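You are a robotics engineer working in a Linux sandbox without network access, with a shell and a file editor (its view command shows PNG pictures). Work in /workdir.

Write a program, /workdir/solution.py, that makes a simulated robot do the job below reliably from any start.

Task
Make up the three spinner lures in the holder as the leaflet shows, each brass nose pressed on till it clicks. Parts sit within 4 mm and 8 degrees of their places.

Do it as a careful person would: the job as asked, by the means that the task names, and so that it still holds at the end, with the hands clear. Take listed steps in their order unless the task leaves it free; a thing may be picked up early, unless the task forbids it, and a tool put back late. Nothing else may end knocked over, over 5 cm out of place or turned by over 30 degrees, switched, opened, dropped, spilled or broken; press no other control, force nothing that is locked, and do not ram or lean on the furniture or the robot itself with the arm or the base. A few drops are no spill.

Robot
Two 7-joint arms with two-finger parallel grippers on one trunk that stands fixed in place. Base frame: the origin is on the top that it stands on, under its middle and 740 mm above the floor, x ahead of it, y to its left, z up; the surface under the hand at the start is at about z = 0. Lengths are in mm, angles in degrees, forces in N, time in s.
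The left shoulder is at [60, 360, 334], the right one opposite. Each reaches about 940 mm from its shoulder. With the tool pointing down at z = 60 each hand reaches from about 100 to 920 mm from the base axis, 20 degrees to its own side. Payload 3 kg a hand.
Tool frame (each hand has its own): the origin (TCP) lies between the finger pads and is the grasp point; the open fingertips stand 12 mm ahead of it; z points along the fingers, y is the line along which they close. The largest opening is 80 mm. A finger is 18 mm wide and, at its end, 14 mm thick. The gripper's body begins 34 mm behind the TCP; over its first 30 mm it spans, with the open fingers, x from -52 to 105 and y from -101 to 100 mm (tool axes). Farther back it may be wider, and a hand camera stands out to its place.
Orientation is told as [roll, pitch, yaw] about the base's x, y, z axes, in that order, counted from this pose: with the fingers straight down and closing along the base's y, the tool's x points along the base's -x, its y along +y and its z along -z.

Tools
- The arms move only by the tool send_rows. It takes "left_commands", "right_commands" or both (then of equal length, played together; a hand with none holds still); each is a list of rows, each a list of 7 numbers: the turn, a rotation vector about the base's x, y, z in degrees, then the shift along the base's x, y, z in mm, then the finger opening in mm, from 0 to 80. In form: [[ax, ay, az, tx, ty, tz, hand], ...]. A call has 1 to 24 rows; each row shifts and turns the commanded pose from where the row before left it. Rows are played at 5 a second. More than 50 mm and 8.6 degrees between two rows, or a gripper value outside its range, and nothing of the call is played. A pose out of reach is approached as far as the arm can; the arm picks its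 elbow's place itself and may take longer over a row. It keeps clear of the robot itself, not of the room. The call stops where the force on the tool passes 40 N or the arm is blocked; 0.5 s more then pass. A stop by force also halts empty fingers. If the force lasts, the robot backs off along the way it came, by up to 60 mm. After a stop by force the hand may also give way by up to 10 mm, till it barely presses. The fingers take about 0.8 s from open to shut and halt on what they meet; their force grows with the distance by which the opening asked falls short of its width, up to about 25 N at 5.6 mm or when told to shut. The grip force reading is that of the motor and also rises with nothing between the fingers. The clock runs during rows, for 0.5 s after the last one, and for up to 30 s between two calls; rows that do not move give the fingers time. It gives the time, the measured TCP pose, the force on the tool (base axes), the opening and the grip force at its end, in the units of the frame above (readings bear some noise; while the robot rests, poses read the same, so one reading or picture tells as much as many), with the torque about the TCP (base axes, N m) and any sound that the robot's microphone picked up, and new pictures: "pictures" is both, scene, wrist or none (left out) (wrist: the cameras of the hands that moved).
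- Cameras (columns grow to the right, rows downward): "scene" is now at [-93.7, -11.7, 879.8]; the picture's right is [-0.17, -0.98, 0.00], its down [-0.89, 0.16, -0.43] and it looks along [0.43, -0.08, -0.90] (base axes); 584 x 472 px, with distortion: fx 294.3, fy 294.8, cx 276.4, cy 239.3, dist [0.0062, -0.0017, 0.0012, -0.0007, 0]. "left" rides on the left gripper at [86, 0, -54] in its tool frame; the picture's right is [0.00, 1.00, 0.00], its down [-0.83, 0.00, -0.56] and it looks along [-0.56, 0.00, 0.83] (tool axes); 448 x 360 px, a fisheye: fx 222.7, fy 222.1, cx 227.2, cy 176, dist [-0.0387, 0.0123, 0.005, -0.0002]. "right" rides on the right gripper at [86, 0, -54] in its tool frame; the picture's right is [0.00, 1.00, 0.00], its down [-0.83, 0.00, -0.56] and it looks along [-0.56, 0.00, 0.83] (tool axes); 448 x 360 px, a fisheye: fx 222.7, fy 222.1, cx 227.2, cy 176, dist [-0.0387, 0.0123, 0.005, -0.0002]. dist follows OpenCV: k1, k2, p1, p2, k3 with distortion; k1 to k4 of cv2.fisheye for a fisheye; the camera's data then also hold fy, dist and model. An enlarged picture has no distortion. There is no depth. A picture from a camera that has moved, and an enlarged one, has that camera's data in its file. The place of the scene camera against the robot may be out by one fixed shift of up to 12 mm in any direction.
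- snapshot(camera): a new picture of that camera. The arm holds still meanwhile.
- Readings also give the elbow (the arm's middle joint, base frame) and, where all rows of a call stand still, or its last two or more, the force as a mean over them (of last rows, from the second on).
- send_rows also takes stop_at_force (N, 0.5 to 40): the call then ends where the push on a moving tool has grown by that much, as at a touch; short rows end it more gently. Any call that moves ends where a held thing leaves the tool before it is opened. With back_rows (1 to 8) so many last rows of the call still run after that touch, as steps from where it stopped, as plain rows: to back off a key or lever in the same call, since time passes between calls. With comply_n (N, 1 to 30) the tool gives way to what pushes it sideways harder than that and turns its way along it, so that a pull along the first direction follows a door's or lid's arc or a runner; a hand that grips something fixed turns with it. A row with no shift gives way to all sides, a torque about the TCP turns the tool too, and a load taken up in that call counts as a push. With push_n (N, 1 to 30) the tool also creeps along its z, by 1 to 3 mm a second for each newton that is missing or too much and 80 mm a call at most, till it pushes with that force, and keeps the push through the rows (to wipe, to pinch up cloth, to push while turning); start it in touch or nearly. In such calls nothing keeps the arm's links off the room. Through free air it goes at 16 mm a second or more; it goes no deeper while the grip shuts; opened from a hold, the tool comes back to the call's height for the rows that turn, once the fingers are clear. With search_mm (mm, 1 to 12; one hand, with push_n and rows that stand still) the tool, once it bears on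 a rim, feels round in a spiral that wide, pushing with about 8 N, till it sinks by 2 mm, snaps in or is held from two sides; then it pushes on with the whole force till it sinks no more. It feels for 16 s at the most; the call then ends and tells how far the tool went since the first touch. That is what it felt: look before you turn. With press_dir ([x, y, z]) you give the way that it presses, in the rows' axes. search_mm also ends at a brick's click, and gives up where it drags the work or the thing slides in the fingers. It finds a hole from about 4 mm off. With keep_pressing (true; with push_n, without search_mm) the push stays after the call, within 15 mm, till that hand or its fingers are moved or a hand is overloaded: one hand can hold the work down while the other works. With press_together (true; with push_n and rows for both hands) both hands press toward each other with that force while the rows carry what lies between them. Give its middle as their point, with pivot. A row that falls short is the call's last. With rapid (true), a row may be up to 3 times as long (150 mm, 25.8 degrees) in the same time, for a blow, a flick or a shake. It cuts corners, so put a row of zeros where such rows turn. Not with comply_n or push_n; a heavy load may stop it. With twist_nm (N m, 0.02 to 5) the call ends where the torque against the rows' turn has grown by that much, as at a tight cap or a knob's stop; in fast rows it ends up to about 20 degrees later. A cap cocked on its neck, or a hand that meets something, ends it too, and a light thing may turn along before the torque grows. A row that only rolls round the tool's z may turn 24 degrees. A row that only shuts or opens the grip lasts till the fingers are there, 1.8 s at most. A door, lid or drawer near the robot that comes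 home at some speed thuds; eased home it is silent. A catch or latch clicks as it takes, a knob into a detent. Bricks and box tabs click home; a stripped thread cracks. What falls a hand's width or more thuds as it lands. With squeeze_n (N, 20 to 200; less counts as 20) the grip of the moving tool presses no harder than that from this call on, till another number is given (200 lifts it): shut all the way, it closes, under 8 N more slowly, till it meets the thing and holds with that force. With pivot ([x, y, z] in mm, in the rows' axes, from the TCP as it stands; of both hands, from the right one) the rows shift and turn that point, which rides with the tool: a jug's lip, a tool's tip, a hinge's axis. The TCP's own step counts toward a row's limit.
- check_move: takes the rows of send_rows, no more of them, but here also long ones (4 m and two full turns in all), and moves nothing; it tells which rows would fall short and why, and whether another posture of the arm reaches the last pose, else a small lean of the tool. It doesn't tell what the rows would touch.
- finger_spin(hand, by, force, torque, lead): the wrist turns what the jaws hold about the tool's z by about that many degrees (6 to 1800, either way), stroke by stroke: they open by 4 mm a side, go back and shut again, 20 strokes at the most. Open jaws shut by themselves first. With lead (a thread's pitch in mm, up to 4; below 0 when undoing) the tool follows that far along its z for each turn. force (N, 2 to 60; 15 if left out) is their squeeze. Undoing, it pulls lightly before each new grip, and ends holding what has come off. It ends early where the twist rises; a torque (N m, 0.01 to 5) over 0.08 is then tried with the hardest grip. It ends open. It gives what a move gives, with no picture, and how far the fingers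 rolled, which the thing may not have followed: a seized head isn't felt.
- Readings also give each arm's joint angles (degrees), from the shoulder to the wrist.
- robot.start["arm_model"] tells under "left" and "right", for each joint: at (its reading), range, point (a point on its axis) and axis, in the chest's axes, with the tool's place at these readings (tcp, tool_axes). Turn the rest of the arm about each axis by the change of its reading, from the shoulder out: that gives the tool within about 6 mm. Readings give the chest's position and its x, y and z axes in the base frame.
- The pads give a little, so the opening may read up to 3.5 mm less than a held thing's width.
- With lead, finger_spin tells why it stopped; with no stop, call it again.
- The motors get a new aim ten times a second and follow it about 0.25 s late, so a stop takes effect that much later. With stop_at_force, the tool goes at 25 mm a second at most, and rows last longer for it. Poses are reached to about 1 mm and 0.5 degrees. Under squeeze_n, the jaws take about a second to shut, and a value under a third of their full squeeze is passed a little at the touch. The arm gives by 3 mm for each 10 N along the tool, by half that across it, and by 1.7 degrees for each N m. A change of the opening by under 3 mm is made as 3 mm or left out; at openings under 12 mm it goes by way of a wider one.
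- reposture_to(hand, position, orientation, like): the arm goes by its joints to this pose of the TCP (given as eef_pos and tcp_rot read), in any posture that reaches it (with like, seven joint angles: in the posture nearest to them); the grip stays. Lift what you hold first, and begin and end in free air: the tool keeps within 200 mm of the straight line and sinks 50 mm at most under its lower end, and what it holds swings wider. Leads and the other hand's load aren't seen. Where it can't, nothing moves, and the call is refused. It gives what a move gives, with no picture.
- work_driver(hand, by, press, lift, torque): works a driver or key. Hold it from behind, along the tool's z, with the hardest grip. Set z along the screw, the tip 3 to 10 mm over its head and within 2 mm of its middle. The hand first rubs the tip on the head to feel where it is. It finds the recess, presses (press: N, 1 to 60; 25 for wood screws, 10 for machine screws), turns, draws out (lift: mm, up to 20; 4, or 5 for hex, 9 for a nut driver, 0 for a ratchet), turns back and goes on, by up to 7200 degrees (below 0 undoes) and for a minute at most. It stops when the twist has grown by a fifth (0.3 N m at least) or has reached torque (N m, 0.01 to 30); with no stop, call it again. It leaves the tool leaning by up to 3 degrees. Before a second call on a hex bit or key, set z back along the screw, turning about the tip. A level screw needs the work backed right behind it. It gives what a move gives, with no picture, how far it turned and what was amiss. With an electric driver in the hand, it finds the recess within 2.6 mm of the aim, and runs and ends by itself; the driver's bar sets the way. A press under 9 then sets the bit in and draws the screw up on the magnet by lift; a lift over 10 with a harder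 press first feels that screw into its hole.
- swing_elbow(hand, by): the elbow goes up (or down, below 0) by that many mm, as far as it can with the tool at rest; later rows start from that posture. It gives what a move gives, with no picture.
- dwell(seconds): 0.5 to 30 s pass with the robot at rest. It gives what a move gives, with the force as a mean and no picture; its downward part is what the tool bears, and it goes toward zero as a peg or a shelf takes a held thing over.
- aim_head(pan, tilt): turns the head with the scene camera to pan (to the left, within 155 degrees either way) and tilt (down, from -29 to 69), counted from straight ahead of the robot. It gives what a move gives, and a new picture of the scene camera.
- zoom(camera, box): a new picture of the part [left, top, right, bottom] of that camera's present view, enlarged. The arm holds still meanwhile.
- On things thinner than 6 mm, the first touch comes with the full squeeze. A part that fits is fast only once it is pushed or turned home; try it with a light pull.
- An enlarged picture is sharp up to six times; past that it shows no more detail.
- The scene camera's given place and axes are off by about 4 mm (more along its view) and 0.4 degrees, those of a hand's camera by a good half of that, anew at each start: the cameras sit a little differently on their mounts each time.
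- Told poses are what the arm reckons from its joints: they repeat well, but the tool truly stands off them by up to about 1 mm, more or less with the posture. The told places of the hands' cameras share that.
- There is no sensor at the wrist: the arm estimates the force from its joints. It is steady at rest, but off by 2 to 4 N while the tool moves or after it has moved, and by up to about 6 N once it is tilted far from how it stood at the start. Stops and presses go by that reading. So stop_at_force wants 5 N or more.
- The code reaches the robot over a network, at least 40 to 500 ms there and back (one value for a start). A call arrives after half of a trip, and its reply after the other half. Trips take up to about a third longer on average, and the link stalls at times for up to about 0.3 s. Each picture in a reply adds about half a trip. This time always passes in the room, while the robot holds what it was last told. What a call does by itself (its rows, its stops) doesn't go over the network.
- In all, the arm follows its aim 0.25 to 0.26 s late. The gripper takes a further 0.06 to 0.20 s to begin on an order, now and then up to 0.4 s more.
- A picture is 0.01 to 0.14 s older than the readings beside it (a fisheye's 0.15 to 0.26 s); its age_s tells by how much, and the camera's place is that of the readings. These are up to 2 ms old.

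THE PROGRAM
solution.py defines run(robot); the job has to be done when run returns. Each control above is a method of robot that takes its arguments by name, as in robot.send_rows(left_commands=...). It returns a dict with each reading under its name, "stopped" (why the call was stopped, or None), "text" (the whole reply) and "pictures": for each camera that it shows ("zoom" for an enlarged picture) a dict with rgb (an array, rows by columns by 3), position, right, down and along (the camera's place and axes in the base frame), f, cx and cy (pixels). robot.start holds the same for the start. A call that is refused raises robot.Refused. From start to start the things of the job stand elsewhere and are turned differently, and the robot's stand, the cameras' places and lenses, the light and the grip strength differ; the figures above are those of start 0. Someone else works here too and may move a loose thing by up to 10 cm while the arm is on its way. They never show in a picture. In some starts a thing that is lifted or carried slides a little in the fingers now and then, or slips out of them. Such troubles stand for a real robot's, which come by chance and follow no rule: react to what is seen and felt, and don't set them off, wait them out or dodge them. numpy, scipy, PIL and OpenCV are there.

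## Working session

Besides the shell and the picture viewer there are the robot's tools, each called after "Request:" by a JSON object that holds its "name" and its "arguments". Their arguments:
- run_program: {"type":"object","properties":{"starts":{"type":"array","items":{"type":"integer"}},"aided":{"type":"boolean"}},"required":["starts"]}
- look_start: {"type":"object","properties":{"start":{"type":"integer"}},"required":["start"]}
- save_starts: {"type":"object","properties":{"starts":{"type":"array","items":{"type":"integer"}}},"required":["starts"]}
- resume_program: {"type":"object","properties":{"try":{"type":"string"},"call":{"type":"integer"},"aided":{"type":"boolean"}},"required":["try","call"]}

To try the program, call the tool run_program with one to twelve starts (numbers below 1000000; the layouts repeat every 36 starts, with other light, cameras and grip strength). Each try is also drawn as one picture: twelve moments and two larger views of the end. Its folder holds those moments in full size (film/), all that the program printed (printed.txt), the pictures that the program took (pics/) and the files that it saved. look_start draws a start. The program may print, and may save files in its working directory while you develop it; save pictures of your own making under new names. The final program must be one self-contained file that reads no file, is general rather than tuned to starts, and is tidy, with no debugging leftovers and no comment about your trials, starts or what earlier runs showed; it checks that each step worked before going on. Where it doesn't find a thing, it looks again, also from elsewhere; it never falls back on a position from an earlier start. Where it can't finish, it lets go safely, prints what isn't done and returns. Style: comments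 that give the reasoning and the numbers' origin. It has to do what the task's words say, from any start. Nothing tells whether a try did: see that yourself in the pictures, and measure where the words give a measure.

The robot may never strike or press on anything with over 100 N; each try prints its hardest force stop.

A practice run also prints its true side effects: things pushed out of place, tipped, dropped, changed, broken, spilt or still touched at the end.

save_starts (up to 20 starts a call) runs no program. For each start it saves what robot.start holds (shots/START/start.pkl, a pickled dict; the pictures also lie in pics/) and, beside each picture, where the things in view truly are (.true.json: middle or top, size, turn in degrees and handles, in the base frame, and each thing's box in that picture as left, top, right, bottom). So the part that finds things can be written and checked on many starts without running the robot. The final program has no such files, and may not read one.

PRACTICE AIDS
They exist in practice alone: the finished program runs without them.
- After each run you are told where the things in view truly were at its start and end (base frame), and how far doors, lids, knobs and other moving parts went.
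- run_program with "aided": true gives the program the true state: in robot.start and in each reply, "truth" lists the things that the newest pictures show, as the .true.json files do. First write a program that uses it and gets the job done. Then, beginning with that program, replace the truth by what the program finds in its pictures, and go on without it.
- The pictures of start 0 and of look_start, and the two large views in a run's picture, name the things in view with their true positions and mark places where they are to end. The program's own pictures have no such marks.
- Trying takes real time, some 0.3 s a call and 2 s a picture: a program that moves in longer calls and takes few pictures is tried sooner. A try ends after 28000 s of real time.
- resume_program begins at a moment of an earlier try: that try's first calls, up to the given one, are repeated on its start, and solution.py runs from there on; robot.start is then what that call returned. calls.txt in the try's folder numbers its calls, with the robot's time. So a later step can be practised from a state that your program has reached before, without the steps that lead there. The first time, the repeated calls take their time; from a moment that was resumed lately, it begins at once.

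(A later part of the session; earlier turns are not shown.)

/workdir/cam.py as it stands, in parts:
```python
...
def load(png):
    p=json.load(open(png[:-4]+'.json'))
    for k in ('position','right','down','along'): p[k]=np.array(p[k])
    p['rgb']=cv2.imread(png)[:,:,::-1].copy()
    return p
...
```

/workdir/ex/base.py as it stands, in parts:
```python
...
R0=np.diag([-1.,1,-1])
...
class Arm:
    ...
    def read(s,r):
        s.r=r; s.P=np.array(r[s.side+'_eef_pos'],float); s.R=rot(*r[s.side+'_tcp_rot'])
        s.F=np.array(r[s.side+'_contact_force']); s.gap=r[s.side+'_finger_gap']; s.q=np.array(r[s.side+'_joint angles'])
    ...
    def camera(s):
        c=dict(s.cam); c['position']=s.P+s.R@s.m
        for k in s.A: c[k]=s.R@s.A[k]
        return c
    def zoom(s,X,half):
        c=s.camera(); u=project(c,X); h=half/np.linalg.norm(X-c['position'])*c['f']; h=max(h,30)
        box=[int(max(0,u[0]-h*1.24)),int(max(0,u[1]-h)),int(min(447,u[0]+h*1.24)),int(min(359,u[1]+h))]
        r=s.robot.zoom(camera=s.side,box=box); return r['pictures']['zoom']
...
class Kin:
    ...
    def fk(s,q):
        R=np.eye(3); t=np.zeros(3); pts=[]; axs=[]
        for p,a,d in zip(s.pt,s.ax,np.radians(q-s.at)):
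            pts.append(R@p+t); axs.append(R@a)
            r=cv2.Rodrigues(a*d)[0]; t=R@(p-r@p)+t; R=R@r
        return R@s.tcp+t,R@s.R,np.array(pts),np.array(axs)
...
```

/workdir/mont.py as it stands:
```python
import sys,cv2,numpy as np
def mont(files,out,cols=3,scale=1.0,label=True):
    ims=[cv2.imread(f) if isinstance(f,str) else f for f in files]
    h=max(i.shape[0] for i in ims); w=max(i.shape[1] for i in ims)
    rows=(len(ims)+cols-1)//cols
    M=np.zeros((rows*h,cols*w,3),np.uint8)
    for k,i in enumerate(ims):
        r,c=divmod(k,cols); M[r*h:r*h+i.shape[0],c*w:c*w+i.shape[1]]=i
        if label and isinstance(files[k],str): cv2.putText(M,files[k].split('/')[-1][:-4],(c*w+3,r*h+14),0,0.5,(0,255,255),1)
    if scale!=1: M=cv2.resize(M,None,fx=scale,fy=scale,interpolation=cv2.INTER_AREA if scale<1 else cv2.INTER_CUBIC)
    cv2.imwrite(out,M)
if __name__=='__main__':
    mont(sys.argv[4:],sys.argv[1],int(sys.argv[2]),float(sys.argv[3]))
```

View /workdir/v/m.png

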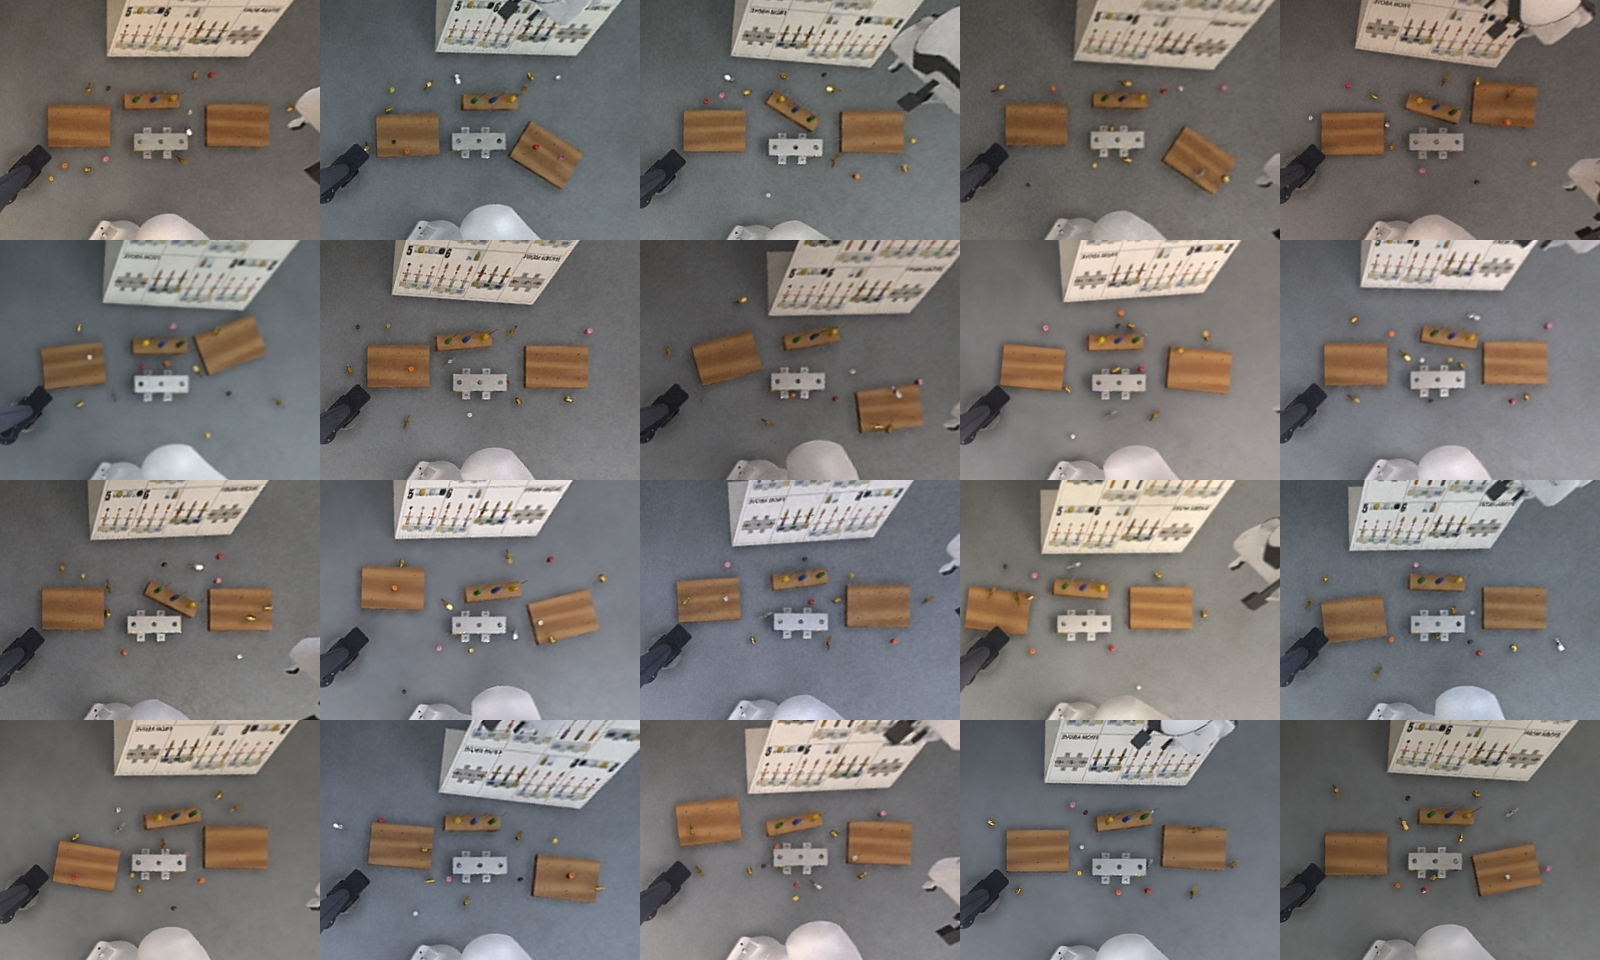

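View /workdir/v/p.png

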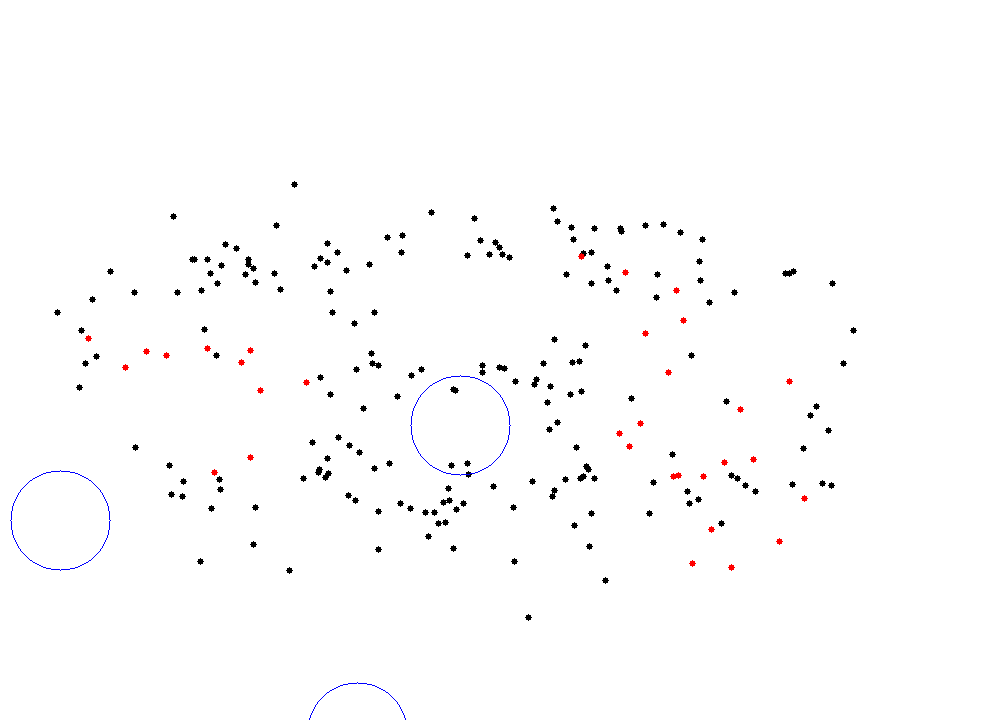

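```bash
cd /workdir && cat > st2.py <<'E'
exec(open('ex/base.py').read())
for s in range(20):
    st=pickle.load(open(f'shots/{s}/start.pkl','rb'))
    print(s,st['head pan, tilt'][0],np.round(st['left_eef_pos']),np.round(st['left_joint angles']),np.round(st['right_eef_pos']),np.round(st['right_joint angles']),st['chest position'])
st=pickle.load(open('shots/0/start.pkl','rb'))
print(st.keys()); print(st['arm_model']['left'])
for side,qs in (('left',[[30,-45,0,130,0,95,0],[35,-40,0,140,0,80,0]]),('right',[[-60,0,0,110,0,70,0],[-60,-10,0,130,0,60,0]])):
    K=Kin(st,side)
    for q in qs:
        p,R,pts,ax=K.fk(np.array(q,float)); f=lambda v:np.round([v@n,v@w,v[2]])
        print(side,q,f(p),'elbow',f(pts[3]),'wrist',f(pts[5]),Rot.from_matrix(R@R0).as_euler('xyz',degrees=True))
E
python3 st2.py; cat runs/010_start36/solution.py | sed -n '/^def run/,$p'; cat runs/010_start36/pics/*zoom.json | head -c 900; sed -n 1,60p an1.py
```

```text
0 -10.0 [577.  31. 288.] [ 27.  13.   6. 108.  -2.  59.  34.] [ 400. -356.  317.] [  0. -37.   0. 156.   0.  61.   1.] [0.0, 0.0, 334.0]
1 -23.9 [485. -15. 267.] [ 38.   7.   4. 119.  -1.  53.  42.] [ 474. -469.  305.] [-15. -19.   0. 143.   0.  56. -15.] [0.3, 0.0, 334.0]
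2 18.8 [505. 242. 258.] [  4.  -9.  11. 141.   2.  48.  13.] [ 464. -143.  250.] [ 23.  -9.   5. 142.   1.  47.  27.] [0.2, -0.0, 334.1]
3 -11.0 [621.  -2. 343.] [33. 21. -1. 88.  0. 71. 33.] [ 342. -460.  314.] [  2. -49. -21. 161. -17.  67.  -5.] [0.0, -0.1, 334.1]
4 26.1 [362. 482. 262.] [  6. -40. -29. 162. -22.  56.  -5.] [527.  87. 245.] [ 39.  22.   5. 102.  -2.  56.  45.] [-0.1, -0.1, 334.1]
5 40.4 [504. 448. 317.] [-12. -15.   1. 138.   0.  58. -11.] [664. -19. 311.] [26. 27.  4. 84. -2. 69. 31.] [-0.0, 0.1, 334.0]
6 -15.4 [620.  24. 319.] [30. 19.  2. 95. -1. 66. 31.] [ 443. -460.  339.] [-15. -27.   0. 145.   0.  62. -15.] [-0.1, 0.0, 334.1]
7 -25.5 [560. -20. 306.] [ 35.  15.   2. 102.  -1.  62.  38.] [ 356. -484.  304.] [-27. -40.   4. 160.   3.  60. -25.] [0.3, -0.0, 333.9]
8 12.2 [444. 504. 248.] [-21. -17.   1. 150.   0.  46. -21.] [620. -55. 313.] [ 26.  16.   3. 100.  -1.  64.  29.] [-0.3, -0.0, 334.0]
9 -14.9 [559. -75. 291.] [38. 22.  4. 95. -2. 63. 42.] [ 423. -466.  352.] [-16. -31.  -0. 146.  -0.  65. -16.] [0.1, -0.1, 334.0]
10 -14.8 [585. -38. 298.] [37. 21. -0. 95.  0. 64. 37.] [ 315. -432.  340.] [  5. -58. -18. 162. -16.  75.  -0.] [0.0, -0.0, 334.0]
11 -22.1 [613. -49. 314.] [39. 26. -3. 85.  1. 69. 36.] [ 377. -556.  289.] [-33. -28.   1. 154.   1.  54. -32.] [0.0, 0.1, 334.0]
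12 9.2 [478. 327. 308.] [  2. -21.   2. 144.   1.  56.   4.] [ 582. -126.  317.] [ 20.   5.   4. 115.  -0.  60.  24.] [0.0, -0.0, 334.0]
13 -10.1 [594.  62. 330.] [ 24.  11.   6. 105.  -1.  64.  30.] [ 503. -304.  244.] [  3. -10.   4. 144.   1.  46.   6.] [0.1, 0.2, 334.0]
14 -9.4 [538. -46. 263.] [ -9.  28.  56. 105. -27.  61.  57.] [ 377. -570.  256.] [-37. -23.   4. 155.   2.  48. -35.] [-0.1, -0.0, 334.0]
15 15.6 [331. 447. 350.] [-16. -51.  -2. 159.  -1.  72. -16.] [581.  -6. 332.] [ 30.  14.   4. 100.  -1.  66.  35.] [0.1, 0.0, 334.0]
16 10.6 [469. 444. 300.] [-13. -20.   1. 145.   0.  55. -12.] [484. -30. 268.] [ 33.   2.   5. 126.  -0.  52.  38.] [-0.0, -0.0, 334.0]
17 -11.2 [476. -94. 352.] [  3.  16.  49. 101. -13.  69.  56.] [ 376. -452.  255.] [-19. -34.   3. 163.   2.  51. -18.] [0.1, 0.1, 334.0]
18 22.0 [522. 438. 328.] [-11. -13.   1. 134.   0.  59. -10.] [485.   8. 256.] [ 36.   7.   4. 121.  -1.  51.  41.] [-0.1, -0.2, 334.0]
19 -16.0 [553.   5. 352.] [ 32.  10.   4. 104.  -1.  67.  36.] [ 473. -473.  271.] [-16. -16.   1. 146.   0.  50. -16.] [-0.2, 0.0, 334.1]
dict_keys(['stopped', 'text', 't', 'left_eef_pos', 'left_tcp_rot', 'left_contact_force', 'left_ft_torque', 'left_finger_gap', 'left_grasp_force', 'left_joint angles', 'left_elbow', 'right_eef_pos', 'right_tcp_rot', 'right_contact_force', 'right_ft_torque', 'right_finger_gap', 'right_grasp_force', 'right_joint angles', 'right_elbow', 'chest position', 'chest axes', 'head pan, tilt', 'pictures', 'arm_model'])
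{'at': [27.21, 13.36, 5.62, 107.71, -1.52, 58.96, 33.51], 'range': [[-164.0, 164.0], [-99.0, 99.0], [-164.0, 164.0], [6.0, 174.0], [-164.0, 164.0], [-33.0, 179.0], [-209.0, 119.0]], 'point': [[60.0, 360.0, 0.0], [60.0, 360.0, 0.0], [124.9, 326.6, 307.5], [192.3, 282.9, 288.5], [503.5, 79.9, 161.5], [503.5, 79.9, 161.5], [577.0, 31.3, 54.5]], 'axis': [[0.0, 0.0, -1.0], [0.4572, 0.8894, 0.0], [-0.2054, 0.1056, -0.973], [0.5398, 0.8415, -0.0226], [-0.7152, 0.4726, 0.515], [0.5514, 0.8343, 0.0002], [-0.0008, 0.0003, 1.0]], 'slides': [False, False, False, False, False, False, False], 'tcp': [577.1, 31.3, -45.5], 'tool_axes': [[-1.0, -0.0008, -0.0008], [-0.0008, 1.0, -0.0003], [0.0008, -0.0003, -1.0]]}
left [30, -45, 0, 130, 0, 95, 0] [374.  76. 524.] elbow [ 254. -372.  616.] wrist [351.  -9. 731.] [  0.01  -0.01 -30.01]
left [35, -40, 0, 140, 0, 80, 0] [356. 123. 437.] elbow [ 273. -350.  629.] wrist [341.  37. 644.] [  0.01  -0.01 -35.01]
right [-60, 0, 0, 110, 0, 70, 0] [-357.  837.  389.] elbow [-234.  377.  650.] wrist [-334.  752.  596.] [ -0.01   0.   -60.02]
right [-60, -10, 0, 130, 0, 60, 0] [-339.  768.  332.] elbow [-219.  322.  660.] wrist [-316.  684.  539.] [ -0.01   0.   -60.02]
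def run(robot):
    sg,A,B=setup(robot)
    A.move(A.P+[0,0,100]); A.move([330,-620*sg,480],tool(-30*sg))
    n=np.array([1,sg,0])/2**.5; w=np.array([1,-sg,0])/2**.5
    r=robot.aim_head(pan=-20*sg,tilt=62); cam=r['pictures']['scene']
    T={}
    L=[t for t in r['truth']+robot.start['truth'] if t['name']=='leaflet']
    zs(robot,cam,np.array(L[0]['centre']) if L else n*430+w*430+[0,0,130],cam['f']*0.27)
    for a in (0,240):
        for b in (50,300,550,800):
            u=project(cam,n*a+w*b); h=cam['f']*0.17
            r=robot.zoom(camera='scene',box=[float(max(0,u[0]-h*1.237)),float(max(0,u[1]-h)),float(min(583,u[0]+h*1.237)),float(min(471,u[1]+h))])
            for t in r['truth']: T[(t['name'],tuple(t['centre']))]=t
    json.dump(list(T.values()),open('truth.json','w'))
{"position": [-93.8, -24.2, 882.5], "right": [-0.3428, -0.9394, 0.0], "down": [-0.8299, 0.3029, -0.4685], "along": [0.4401, -0.1606, -0.8835], "f": 876.2, "cx": 524.8, "cy": 464.1, "age_s": 0.045}{"position": [-93.8, -24.2, 882.5], "right": [-0.3428, -0.9394, 0.0], "down": [-0.8299, 0.3029, -0.4685], "along": [0.4401, -0.1606, -0.8835], "f": 1390.9, "cx": 348.0, "cy": -264.7, "age_s": 0.035}{"position": [-93.8, -24.2, 882.5], "right": [-0.3428, -0.9394, 0.0], "down": [-0.8299, 0.3029, -0.4685], "along": [0.4401, -0.1606, -0.8835], "f": 1388.4, "cx": 186.3, "cy": 86.9, "age_s": 0.036}{"position": [-93.8, -24.2, 882.5], "right": [-0.3428, -0.9394, 0.0], "down": [-0.8299, 0.3029, -0.4685], "along": [0.4401, -0.1606, -0.8835], "f": 1387.2, "cx": 58.1, "cy": 366.2, "age_s": 0.026}{"position": [-93.8, -24.2, 882.5], "right": [-0.3428, -0.9394, 0.0], "down": [-0.8299, 0.3029, -0.4685], "along":from cam import *
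from scipy.optimize import least_squares
from scipy.spatial.transform import Rotation as Rot
np.set_printoptions(precision=2,suppress=True,linewidth=160)
log=pickle.load(open('runs/007_start0/log.pkl','rb'))
obs=[]
for a,z in log:
    g=cv2.GaussianBlur(z['rgb'].astype(np.float32).mean(2),(0,0),1)
    w=(g>0.5*(np.median(g)+np.percentile(g,99.5))).astype(np.uint8)
    u=project(z,[477,-222,8.])
    cs,h=cv2.findContours(w,cv2.RETR_EXTERNAL,cv2.CHAIN_APPROX_NONE)
    cs=[c for c in cs if cv2.contourArea(c)>500]
    c=min(cs,key=lambda c:np.linalg.norm(c[:,0].mean(0)-u))
    m=np.zeros_like(w); cv2.fillConvexPoly(m,cv2.convexHull(c),1); m=cv2.erode(m,np.ones((9,9)))
    top=np.percentile(g[m>0],90)
    hole=((g<top*0.8)&(m>0)).astype(np.uint8)
    cs,h=cv2.findContours(hole,cv2.RETR_EXTERNAL,cv2.CHAIN_APPROX_NONE)
    u=project(z,[477,-222,11.])
    cs=[c for c in cs if len(c)>30]
    if not cs: continue
    c=min(cs,key=lambda c:np.linalg.norm(c[:,0].mean(0)-u))
    e=cv2.fitEllipse(c)
    obs.append((a,z,np.array(e[0]),e[1]))
def res(x,mode,show=False):
    out=[]
    for a,z,u,e in obs:
        C=np.stack([z['right'],z['down'],z['along']],1); pos=z['position']
        if mode>0:
            P,R=(a[0],a[1]) if mode==1 else (a[2],a[3])
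            C=R@np.array([[0,1,0],[-.829,0,-.559],[-.559,0,.829]]).T; pos=P+R@[86,0,-54]
        pos=pos+C@x[3:6]; C=C@Rot.from_rotvec(x[6:9],degrees=True).as_matrix()
        d=C.T@(x[:3]-pos); r=(np.array([z['cx'],z['cy']])+z['f']*d[:2]/d[2]-u)*d[2]/z['f']
        out.append(r)
        if show: print(r,np.array(e)*d[2]/z['f'],a[0]-a[2],a[1].T@(z['position']-a[0]))
    return np.r_[np.ravel(out),x[3:6]*.02,x[6:9]*.2]
for mode in (0,1,2):
    s=least_squares(res,np.r_[477,-222,11,np.zeros(6)],args=(mode,),loss='soft_l1',f_scale=.2)
    r=res(s.x,mode,mode==0)[:-6].reshape(-1,2); print(mode,s.x,r[:22].std(0),r[22:].std(0))
```

```bash
cd /workdir && ls runs/00{5,6,8,9}_start0/pics/*zoom.png | wc -l; python3 mont.py v/m.png 8 0.45 runs/00{5,6,8,9}_start0/pics/*zoom.png
```

```text
67
```

View /workdir/v/m.png

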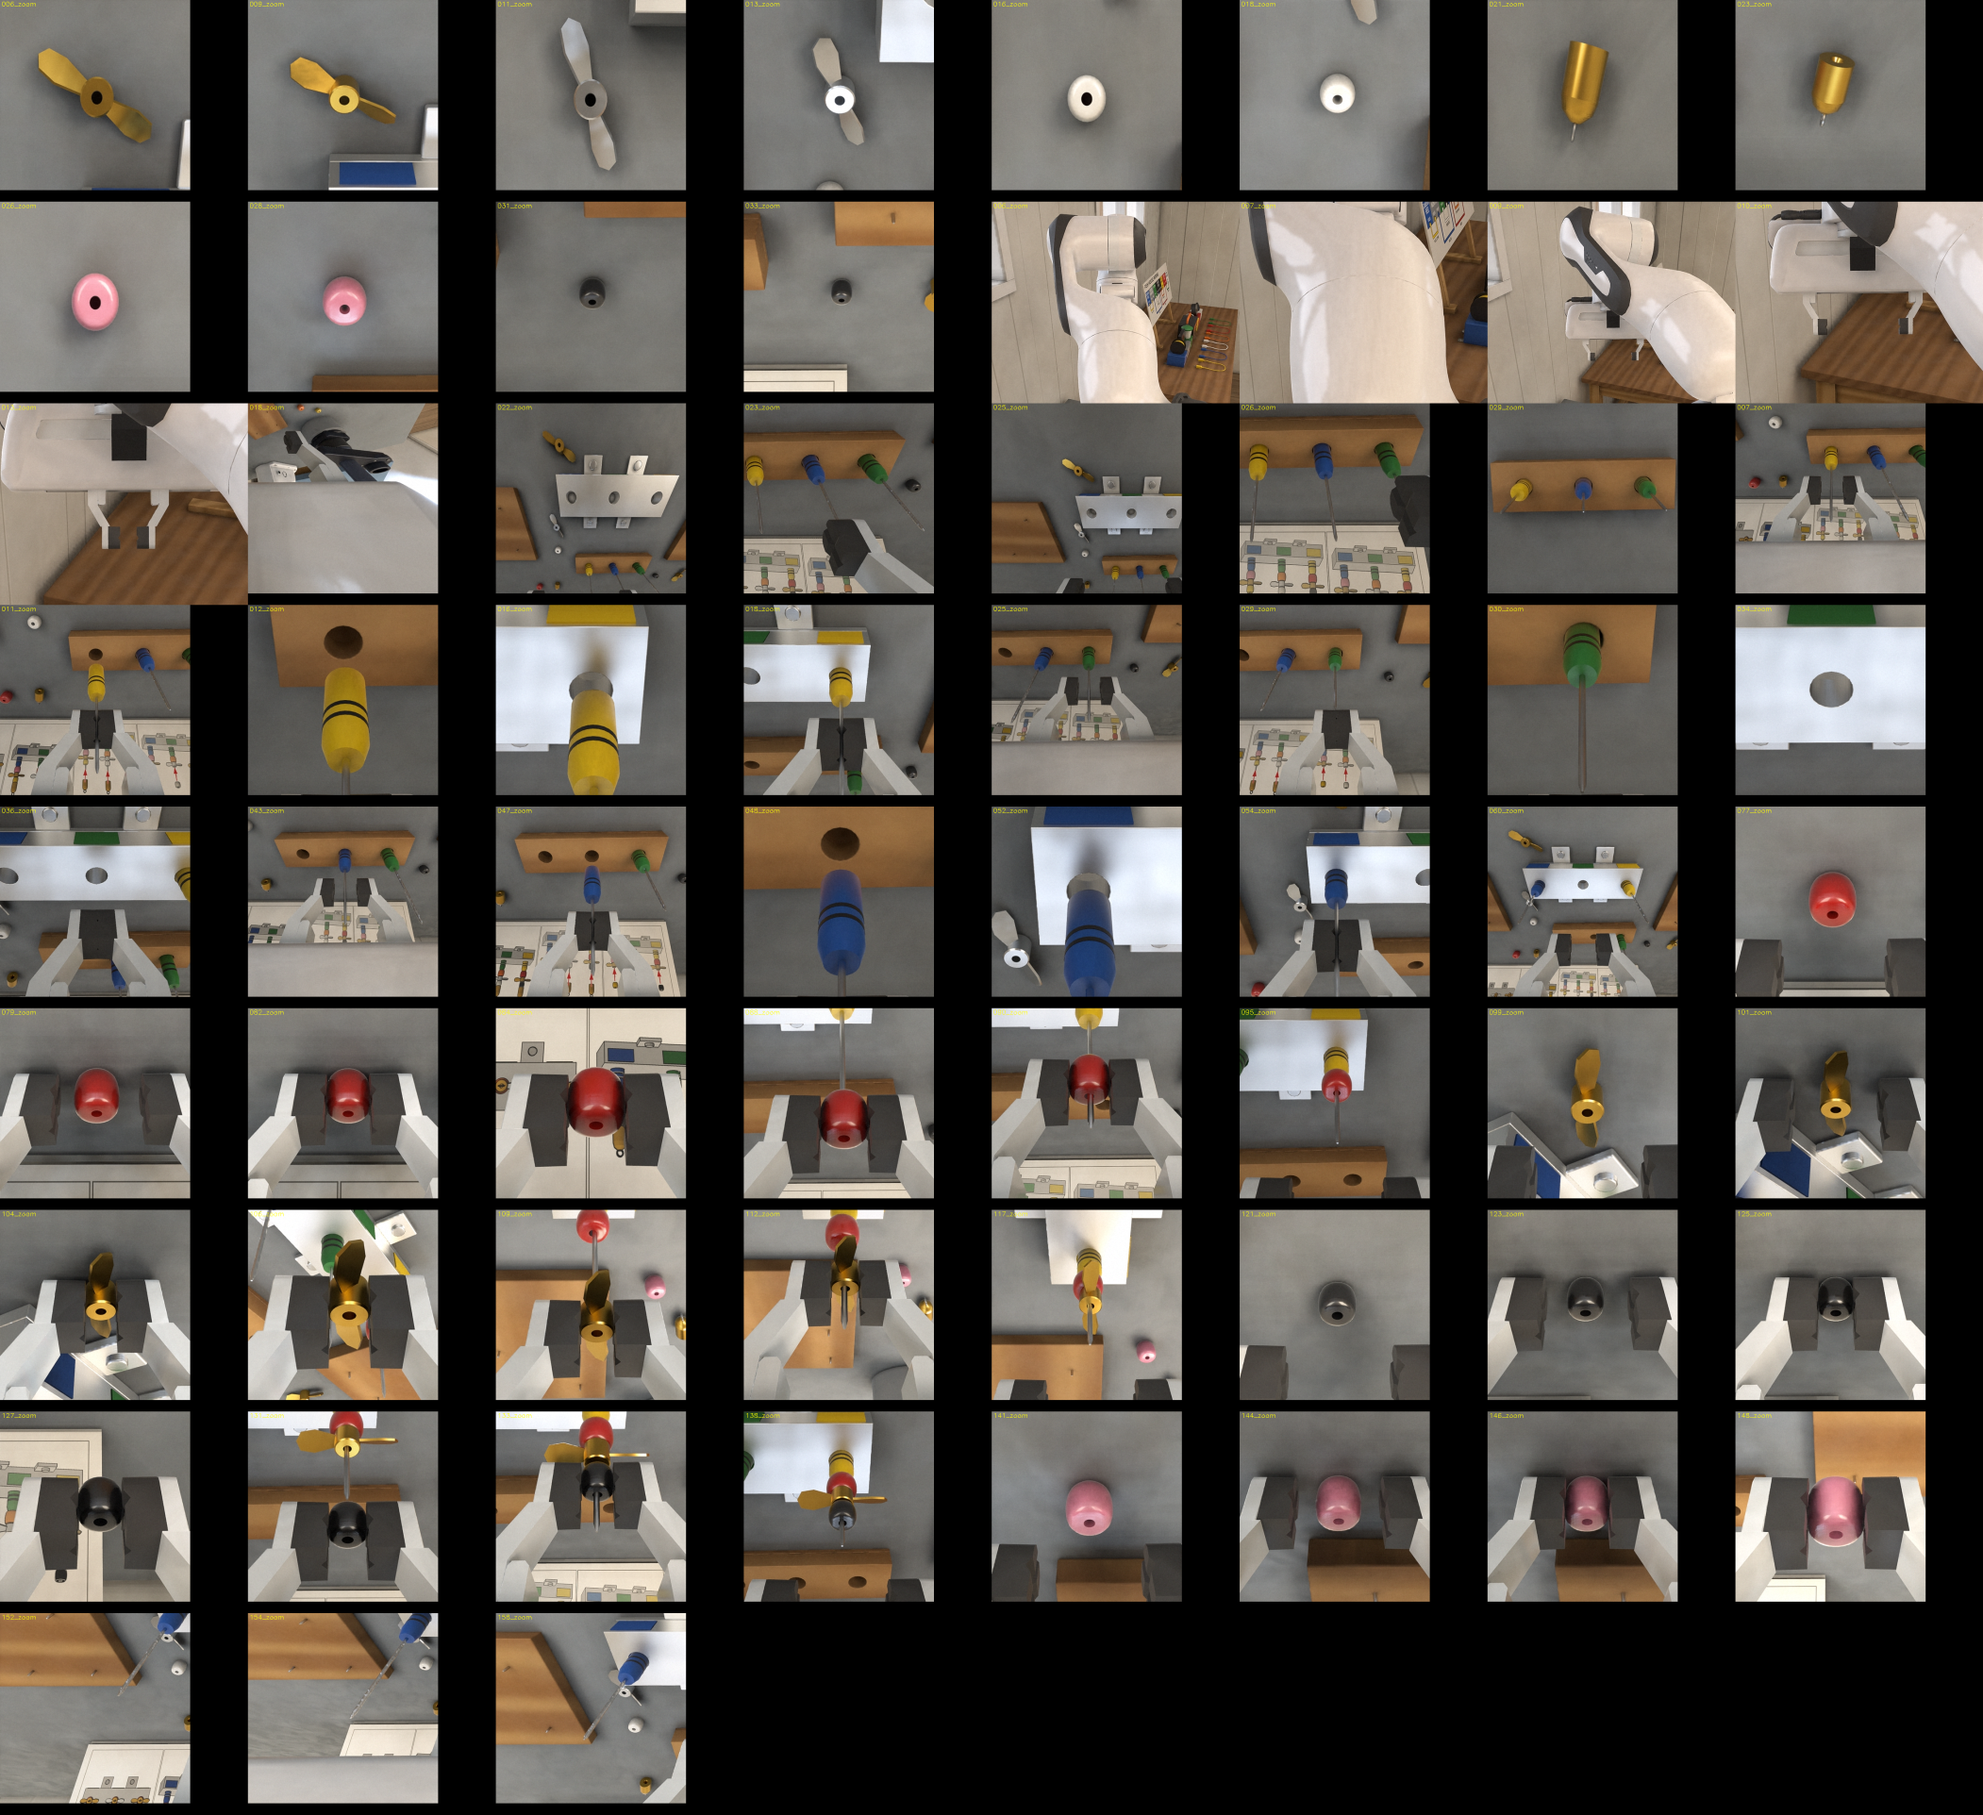

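```bash
mkdir -p /workdir/src /workdir/dev && cd /workdir && cat > src/a_head.py <<'E'
"""Make up the three spinner lures in the holder, as the leaflet shows.

The head camera maps the bench. The hand cameras, set right on the holder's holes, then measure
each part by fitting its outline in two views. Every grip is planned against the map, for whichever
arm reaches it better, and every step is checked by feel, sight or sound before the next begins.

Lengths are in mm, angles in degrees, forces in N; places are in the robot's base frame.
"""
import itertools
from dataclasses import dataclass, field, replace

import cv2
import numpy as np
from scipy.optimize import least_squares
from scipy.spatial.transform import Rotation

UP = np.array([0.0, 0.0, 1.0])


class Setback(Exception):
    """A step did not work out. The caller looks again and tries anew."""


E
cat > src/b_geom.py <<'E'
# ---------------------------------------------------------------------------------------------
# Geometry and pictures
# ---------------------------------------------------------------------------------------------

FINGERS_DOWN = np.diag([-1.0, 1.0, -1.0])  # the tool's axes at roll = pitch = yaw = 0


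def unit(v):
    return v / np.maximum(np.linalg.norm(v, axis=-1, keepdims=True), 1e-9)


def heading(yaw):
    return np.array([np.cos(np.radians(yaw)), np.sin(np.radians(yaw)), 0.0])


def yaw_of(v):
    return np.degrees(np.arctan2(v[1], v[0]))


def level_distance(a, b):
    return np.hypot(a[0] - b[0], a[1] - b[1])


def at_height(place, z):
    return np.array([place[0], place[1], z], float)


def turn(rotation_vector):
    return Rotation.from_rotvec(rotation_vector, degrees=True).as_matrix()


def turn_between(old, new):
    return Rotation.from_matrix(new @ np.swapaxes(old, -1, -2)).as_rotvec(degrees=True)


def tool_axes(yaw, tilt=0.0):
    """Fingers closing level. A tilt above 0 leans the hand toward `yaw` and raises its camera."""
    return turn(yaw * UP) @ turn([0.0, tilt, 0.0]) @ FINGERS_DOWN


class Picture:
    """A picture with its camera's place (`eye`) and axes (columns: right, down, along)."""

    def __init__(self, data):
        self.rgb = np.ascontiguousarray(data["rgb"])
        self.eye = np.array(data["position"], float)
        self.axes = np.array([data["right"], data["down"], data["along"]], float).T
        self.focal = np.array([data["f"], data.get("fy", data["f"])], float)
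        self.centre = np.array([data["cx"], data["cy"]], float)
        self.fisheye = data.get("model") == "fisheye"
        self.edge_maps = {}

    def corrected(self, error):
        """The same picture from a camera shifted by error[:3] and turned by error[3:] (own axes)."""
        other = object.__new__(Picture)
        other.__dict__.update(self.__dict__)
        other.eye = self.eye + self.axes @ error[:3]
        other.axes = self.axes @ turn(error[3:])
        return other

    def project(self, points):
        """Pixels of the points. All measuring is done in enlarged pictures, which have no
        distortion; whole ones only serve to aim these, so their few pixels of it are left out."""
        local = (points - self.eye) @ self.axes
        if self.fisheye:
            off_axis = np.linalg.norm(local[..., :2], axis=-1, keepdims=True)
            return self.centre + self.focal * unit(local[..., :2]) * np.arctan2(off_axis, local[..., 2:])
        return self.centre + self.focal * local[..., :2] / np.maximum(local[..., 2:], 1e-6)

    def pixels_per_mm(self, place):
        return self.focal[0] / ((place - self.eye) @ self.axes[:, 2])

    def sample(self, points):
        """Colours at a 2-D array of points, and which of these lie in the picture."""
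        pixels = self.project(points).astype(np.float32)
        size = np.array(self.rgb.shape[1::-1])
        inside = ((pixels >= 1) & (pixels <= size - 2)).all(axis=-1)
        return cv2.remap(self.rgb, pixels[..., 0], pixels[..., 1], cv2.INTER_LINEAR), inside

    def box_round(self, place, reach):
        """The box to enlarge so as to see all that lies within `reach` of the place."""
        corners = self.project(place + reach * np.vstack([self.axes.T[:2], -self.axes.T[:2]]))
        size = np.array(self.rgb.shape[1::-1], float) - 1
        # Past six times an enlargement shows no more detail.
        half = np.clip(np.ptp(corners, axis=0).max() / 2, size.max() / 14, size.min() / 2)
        middle = np.clip(self.project(place), half, size - half)
        return [float(v) for v in (*(middle - half), *(middle + half))]


E
cat > src/c_room.py <<'E'
# ---------------------------------------------------------------------------------------------
# What the hands must keep clear of
# ---------------------------------------------------------------------------------------------

ROOMY = 15.0  # more clearance than this is no better
TIGHT = 1.5   # less than this counts as a collision


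def block(place, yaw, length, width, top, rounding=0.0):
    """An obstacle: an upright prism on a rectangle, grown all round by `rounding`."""
    return (place[0], place[1], *heading(yaw)[:2], length / 2, width / 2, rounding, top)


def post(place, radius, top):
    return block(place, 0, 0, 0, top, radius)


def beside(obstacle, points):
    """Level distance of the points from an obstacle's outline, below 0 inside it."""
    x, y, cos, sin, half_length, half_width, rounding, _ = obstacle
    dx, dy = points[..., 0] - x, points[..., 1] - y
    along, across = np.abs(dx * cos + dy * sin) - half_length, np.abs(dy * cos - dx * sin) - half_width
    outside = np.hypot(np.maximum(along, 0), np.maximum(across, 0))
    return outside + np.minimum(np.maximum(along, across), 0) - rounding


def clearance(obstacles, points, radii):
    """Least level gap between each set of balls (sets, balls, 3) and the obstacles.

    Heights are known far better than outlines, so whatever a ball passes over by more than the
    arm's 1.2 mm of error does not count. Nothing overhangs: a pose that is clear can always be
    reached and left straight up and down.
    """
    gaps = np.full(points.shape[:2], ROOMY)
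    radii = np.broadcast_to(radii, gaps.shape)
    underside = points[..., 2] - radii - 1.2
    gaps[underside < 0] = -ROOMY
    middle = points.reshape(-1, 3).mean(axis=0)
    spread = np.abs(points[..., :2] - middle[:2]).max() * 1.42 + radii.max() + ROOMY
    for obstacle in obstacles:
        if beside(obstacle, middle) < spread:
            low = underside < obstacle[-1]
            gaps[low] = np.minimum(gaps[low], beside(obstacle, points[low]) - radii[low])
    return gaps.min(axis=1)


def box_skin(x, y, z, spacing, radius):
    """Balls (x, y, z, radius) on the faces of a box."""
    ticks = [np.linspace(low, high, int(np.ceil(abs(high - low) / spacing)) + 1) for low, high in (x, y, z)]
    grid = np.stack(np.meshgrid(*ticks), axis=-1).reshape(-1, 3)
    on_face = ((grid == [x[0], y[0], z[0]]) | (grid == [x[1], y[1], z[1]])).any(axis=1)
    return np.c_[grid[on_face], np.full(on_face.sum(), radius)]


# The hand in the tool frame, from its data sheet and pictures of it. A finger is given from its
# pad's face outward: the tip, and the shank that flares toward the palm.
FINGER = np.vstack([box_skin((-9, 9), (0, 14), (-6, 12), 4.5, 0), box_skin((-10, 10), (4, 20), (-16, -7), 7, 1),
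                    box_skin((-10, 10), (6, 27), (-34, -17), 9, 2)])
HAND = np.vstack([box_skin((-32, 32), (-101, 101), (-46, -34), 11, 4),      # palm
                  box_skin((-52, 32), (-101, 101), (-100, -46), 18, 4),     # its back, with the camera's clamp
                  box_skin((32, 96), (-45, 45), (-60, -47), 13, 4),         # camera
                  box_skin((32, 112), (-45, 45), (-100, -64), 18, 4),
                  [(0, 0, -z, 52) for z in range(130, 260, 30)]])           # flange and last joint


def hand_clearance(obstacles, places, axes, opening):
    """Clearance of the hand at each of several tool poses."""
    finger = FINGER + [0, opening / 2, 0, 0]
    balls = np.vstack([HAND, finger, finger * [1, -1, 1, 1]])
    points = np.asarray(places)[:, None] + balls[:, :3] @ np.swapaxes(axes, 1, 2)
    return clearance(obstacles, points, balls[:, 3])


E
cat > src/d_arm.py <<'E'
# ---------------------------------------------------------------------------------------------
# The arms
# ---------------------------------------------------------------------------------------------

class Kinematics:
    """An arm's joints, from the robot's own model. All methods work on many postures at once."""

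    def __init__(self, start, side):
        model = start["arm_model"][side]
        chest, origin = np.array(start["chest axes"]).T, np.array(start["chest position"])
        self.at, self.limits = np.array(model["at"]), np.array(model["range"])
        self.points = np.array(model["point"]) @ chest.T + origin
        self.axes = unit(np.array(model["axis"]) @ chest.T)
        self.tcp = chest @ model["tcp"] + origin
        self.tool = chest @ np.array(model["tool_axes"]).T
        self.crosses = [np.cross(np.eye(3), axis) for axis in self.axes]

    def forward(self, postures):
        """Tool places and axes, and a point on each joint's axis with that axis."""
        rotation, shift = np.tile(np.eye(3), (len(postures), 1, 1)), np.zeros((len(postures), 3))
        points, axes = [], []
        for point, axis, cross, angle in zip(self.points, self.axes, self.crosses, np.radians(postures - self.at).T):
            points.append(rotation @ point + shift)
            axes.append(rotation @ axis)
            angle = angle[:, None, None]
            rotation = rotation @ (np.eye(3) + np.sin(angle) * cross + (1 - np.cos(angle)) * (cross @ cross))
            shift = points[-1] - rotation @ point
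        return rotation @ self.tcp + shift, rotation @ self.tool, np.stack(points, 1), np.stack(axes, 1)

    def margins(self, postures):
        return np.minimum(postures - self.limits[:, 0], self.limits[:, 1] - postures)

    def refine(self, places, axes, postures):
        """Postures for the tool poses, from first guesses, and their strain (inf: out of reach).

        Damped least squares. The spare freedom keeps the joints off their limits and the elbow
        upright, for there the robot's own solver follows straight rows without swinging it.
        """
        postures, lever, steps = np.array(postures, float), 300.0, 36
        for step in range(steps):
            place, tool, points, joint_axes = self.forward(postures)
            error = np.c_[places - place, lever * np.radians(turn_between(tool, axes))]
            miss = np.linalg.norm(error, axis=1)
            error *= (130 / np.maximum(miss, 130))[:, None]
            jacobian = np.concatenate([np.cross(joint_axes, place[:, None] - points), lever * joint_axes], axis=2)
            inverse = jacobian @ np.linalg.inv(np.swapaxes(jacobian, 1, 2) @ jacobian + 25 * np.eye(6))
            ease = 0.5 * np.sign(self.limits.mean(axis=1) - postures) * np.maximum(22 - self.margins(postures), 0)
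            ease[:, 2] -= 0.2 * postures[:, 2]
            ease *= step < steps - 6
            error -= np.radians(np.einsum("nj,njk->nk", ease, jacobian))
            postures += np.degrees(np.einsum("njk,nk->nj", inverse, error)) + ease
            postures = np.clip(postures, *self.limits.T)
        margins = self.margins(postures)
        strain = np.maximum(20 - margins, 0).sum(axis=1) + np.abs(postures) @ [0, 0, 0.3, 0, 0.04, 0, 0]
        return postures, np.where((miss < 0.5) & (margins.min(axis=1) > 4), strain, np.inf)

    def solve(self, places, axes):
        """The least strained posture for each tool pose, and its strain."""
        places, axes, rolls = np.asarray(places), np.asarray(axes), (-160, -45, 70)
        guesses = np.tile([0.0, 15, 0, 120, 0, 45, 0], (len(rolls), len(places), 1))
        guesses[..., 0] = self.axes[0, 2] * yaw_of((places - self.points[0]).T)
        guesses[..., 6] = np.array(rolls)[:, None]
        postures, strain = self.refine(np.vstack([places] * len(rolls)), np.vstack([axes] * len(rolls)),
                                       guesses.reshape(-1, 7))
        best = strain.reshape(len(rolls), -1).argmin(axis=0) * len(places) + np.arange(len(places))
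        return postures[best], strain[best]

    def link_clearance(self, obstacles, postures):
        """Clearance of the wrist and the outer half of the forearm."""
        _, _, points, axes = self.forward(postures)
        elbow, wrist, pitch_axis = points[:, 3], points[:, 5], axes[:, 5]
        balls = [wrist + 35 * pitch_axis, wrist - 35 * pitch_axis, 0.75 * wrist + 0.25 * elbow, (wrist + elbow) / 2]
        return clearance(obstacles, np.stack(balls, axis=1), 70.0)


class Arm:
    """One arm with its hand and camera. It follows the commanded pose, as rows are relative to it."""

    def __init__(self, robot, side):
        self.robot, self.side = robot, side
        self.joints = Kinematics(robot.start, side)
        self.heard = []
        self.read(robot.start)
        self.aim, self.aim_axes, self.opening = self.place, self.axes, min(self.gap, 80.0)
        data = robot.start["pictures"].get(side) or robot.snapshot(camera=side)["pictures"][side]
        self.camera = Picture(data)
        self.mount = self.axes.T @ (self.camera.eye - self.place), self.axes.T @ self.camera.axes
        self.camera_error = np.zeros(6)

    def read(self, reply):
        side = self.side
        self.place = np.array(reply[f"{side}_eef_pos"], float)
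        self.axes = Rotation.from_euler("xyz", reply[f"{side}_tcp_rot"], degrees=True).as_matrix() @ FINGERS_DOWN
        self.posture = np.array(reply[f"{side}_joint angles"], float)
        self.force = np.array(reply[f"{side}_contact_force"], float)
        self.gap = reply[f"{side}_finger_gap"]
        self.stopped = reply.get("stopped")
        if reply.get("heard"):
            self.heard.append(str(reply["heard"]))

    def rows(self, rows, **options):
        self.read(self.robot.send_rows(**{f"{self.side}_commands": np.asarray(rows, float).tolist()}, **options))

    def move(self, place, axes=None, step=30.0, touch=None, loaded=False):
        """Go straight to a pose and let the arm settle. False if a touch of `touch` N came first.

        A `loaded` arm is pressing on something, so it is not expected to arrive.
        """
        place, axes = np.array(place, float), self.aim_axes if axes is None else axes
        shift, rotation = place - self.aim, turn_between(self.aim_axes, axes)
        count = int(max(np.linalg.norm(shift) / step, np.linalg.norm(rotation) / 8)) + 1
        rows = [[*rotation / count, *shift / count, self.opening]] * count + [[0] * 6 + [self.opening]] * 2
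        for first in range(0, len(rows), 24):
            self.rows(rows[first:first + 24], **({"stop_at_force": touch} if touch else {}))
            if self.stopped:
                self.aim, self.aim_axes = self.place, self.axes
                if touch and "force" in self.stopped:
                    return False
                raise Setback(f"the {self.side} arm {self.stopped}")
        self.aim, self.aim_axes = place, axes
        astray = np.linalg.norm(self.place - place) > 3 or np.linalg.norm(turn_between(self.axes, axes)) > 2.5
        if astray and not loaded:
            self.aim, self.aim_axes = self.place, self.axes
            raise Setback(f"the {self.side} arm fell short")
        return True

    def trim(self, place):
        """Take up the half millimetre by which friction in the joints leaves the tool off its aim."""
        for _ in range(2):
            if level_distance(self.place, place) > 0.25:
                self.move(self.aim + at_height(place - self.place, 0))

    def set_fingers(self, opening):
        self.opening = float(min(opening, 80))
        self.rows([[0] * 6 + [self.opening]] * 3)

    def path_clearance(self, obstacles, stops):
        legs = [np.linspace(a, b, int(np.abs(b - a).max() / 3) + 2) for a, b in zip(stops, stops[1:])]
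        postures = np.vstack(legs)
        places, axes, _, _ = self.joints.forward(postures)
        return min(hand_clearance(obstacles, places, axes, self.gap).min(),
                   self.joints.link_clearance(obstacles, postures).min())

    def travel(self, obstacles, goal, load=()):
        """Go by the joints to the posture `goal`, over or round the obstacles.

        `load` holds balls (x, y, z, radius) in the tool frame that stand for a carried thing.
        """
        ends = np.array([self.posture, goal])
        places, axes, _, _ = self.joints.forward(ends)
        routes = [list(ends)]
        for lift in (50, 130, 230):
            raised, strain = self.joints.refine(places + lift * UP, axes, ends)
            raised = [posture if np.isfinite(s) else end for posture, s, end in zip(raised, strain, ends)]
            routes.append([ends[0], *raised, goal])
        # Last resort: draw the hand up high, and swing and turn it there.
        high = [np.array([end[0], -15, 0, 115, 0, 80, end[6]]) for end in ends]
        routes.append([ends[0], raised[0], *high, raised[1], goal])

        def room(stops):
            postures = np.vstack([np.linspace(a, b, int(np.abs(b - a).max() / 3) + 2) for a, b in zip(stops, stops[1:])])
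            way, way_axes, _, _ = self.joints.forward(postures)
            return min(hand_clearance(obstacles, way, way_axes, self.gap, load).min(),
                       self.joints.link_clearance(obstacles, postures).min())

        wanted = min(ROOMY / 2, room([ends[0]] * 2) - 1, room([goal] * 2) - 1)
        route = next((stops for stops in routes if room(stops) >= wanted), None)
        if route is None:
            raise Setback(f"no clear way for the {self.side} arm")
        for a, b in zip(route, route[1:]):
            # Short stretches pin the robot's own path to the one that was checked.
            for posture in np.linspace(a, b, int(np.ceil((np.abs(b - a) / [35, 30, 40, 35, 70, 60, 110]).max())) + 1)[1:]:
                self.reposture(posture)

    def reposture(self, posture):
        (place,), (axes,), _, _ = self.joints.forward(posture[None])
        angles = Rotation.from_matrix(axes @ FINGERS_DOWN).as_euler("xyz", degrees=True)
        try:
            self.read(self.robot.reposture_to(hand=self.side, position=place.tolist(), orientation=angles.tolist(),
                                              like=posture.tolist()))
        except self.robot.Refused as refusal:
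            raise Setback(f"the {self.side} arm refused a move: {refusal}") from None
        if self.stopped or np.linalg.norm(self.place - place) > 3:
            self.aim, self.aim_axes = self.place, self.axes
            raise Setback(f"the {self.side} arm {self.stopped or 'fell short'}")
        self.aim, self.aim_axes = place, axes

    def look(self, place, reach):
        """An enlarged picture of what lies within `reach` of the place."""
        self.camera.eye, self.camera.axes = self.place + self.axes @ self.mount[0], self.axes @ self.mount[1]
        reply = self.robot.zoom(camera=self.side, box=self.camera.corrected(self.camera_error).box_round(place, reach))
        return Picture(reply["pictures"]["zoom"]).corrected(self.camera_error)


E
python3 - <<'E'
import re
p='/workdir/src/d_arm.py'; s=open(p).read()
a=s.index('    def path_clearance'); b=s.index('    def travel')
open(p,'w').write(s[:a]+s[b:])
p='/workdir/src/c_room.py'; s=open(p).read()
s=s.replace('''def hand_clearance(obstacles, places, axes, opening):
    """Clearance of the hand at each of several tool poses."""''','''def hand_clearance(obstacles, places, axes, opening, load=()):
    """Clearance of the hand, and of the balls of its `load`, at each of several tool poses."""''').replace("balls = np.vstack([HAND, finger, finger * [1, -1, 1, 1]])","balls = np.vstack([HAND, finger, finger * [1, -1, 1, 1], *load])")
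open(p,'w').write(s)
E
cat src/[a-d]_*.py > /tmp/core.py; cat > /tmp/t1.py <<'E'
exec(open('/tmp/core.py').read())
import pickle,time
np.set_printoptions(precision=1,suppress=True,linewidth=160)
st=pickle.load(open('/workdir/shots/0/start.pkl','rb'))
print(HAND.shape,FINGER.shape)
for side in('right','left'):
    K=Kinematics(st,side)
    print(K.forward(np.array([st[side+'_joint angles']]))[0],st[side+'_eef_pos'])
    P=[[346,-220,100]]*24; R=[tool_axes(y,t) for t in(0,-55) for y in range(0,360,30)]
    t=time.time(); q,s=K.solve(P,R); print(time.time()-t); print(s)
t=time.time(); print(hand_clearance([post((346,-220),1,96),block((346,-220),-45,156,48,25)],np.array(P*20,float),np.array(R*20),30)[:24],time.time()-t)
E
python3 /tmp/t1.py
```

```text
(747, 4) (186, 4)
[[ 400.2 -356.4  317. ]] [400.2, -356.2, 317.4]
0.0298922061920166
[ inf  inf  inf  inf  inf  inf  inf  inf  inf  inf  inf  inf  inf  inf  inf 13.9  2.2  1.4  0.6  0.1  1.4  8.3 13.2 22. ]
[[577.2  31.5 288.1]] [577.1, 31.2, 288.4]
0.03007364273071289
[ 0.   0.1 20.1 13.8  0.1  0.1  0.2  0.2  0.   0.1  0.3  0.2 24.1  inf  inf  inf  inf  inf  1.7  2.5  3.8  5.6  inf 24.5]
[14. 14. 14. 14. 14. 14. 14. 14. 14. 14. 14. 14. 14. 14. 14. 14. 14. 14. 14. 14. 14. 14. 14. 14.] 0.08959054946899414
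```

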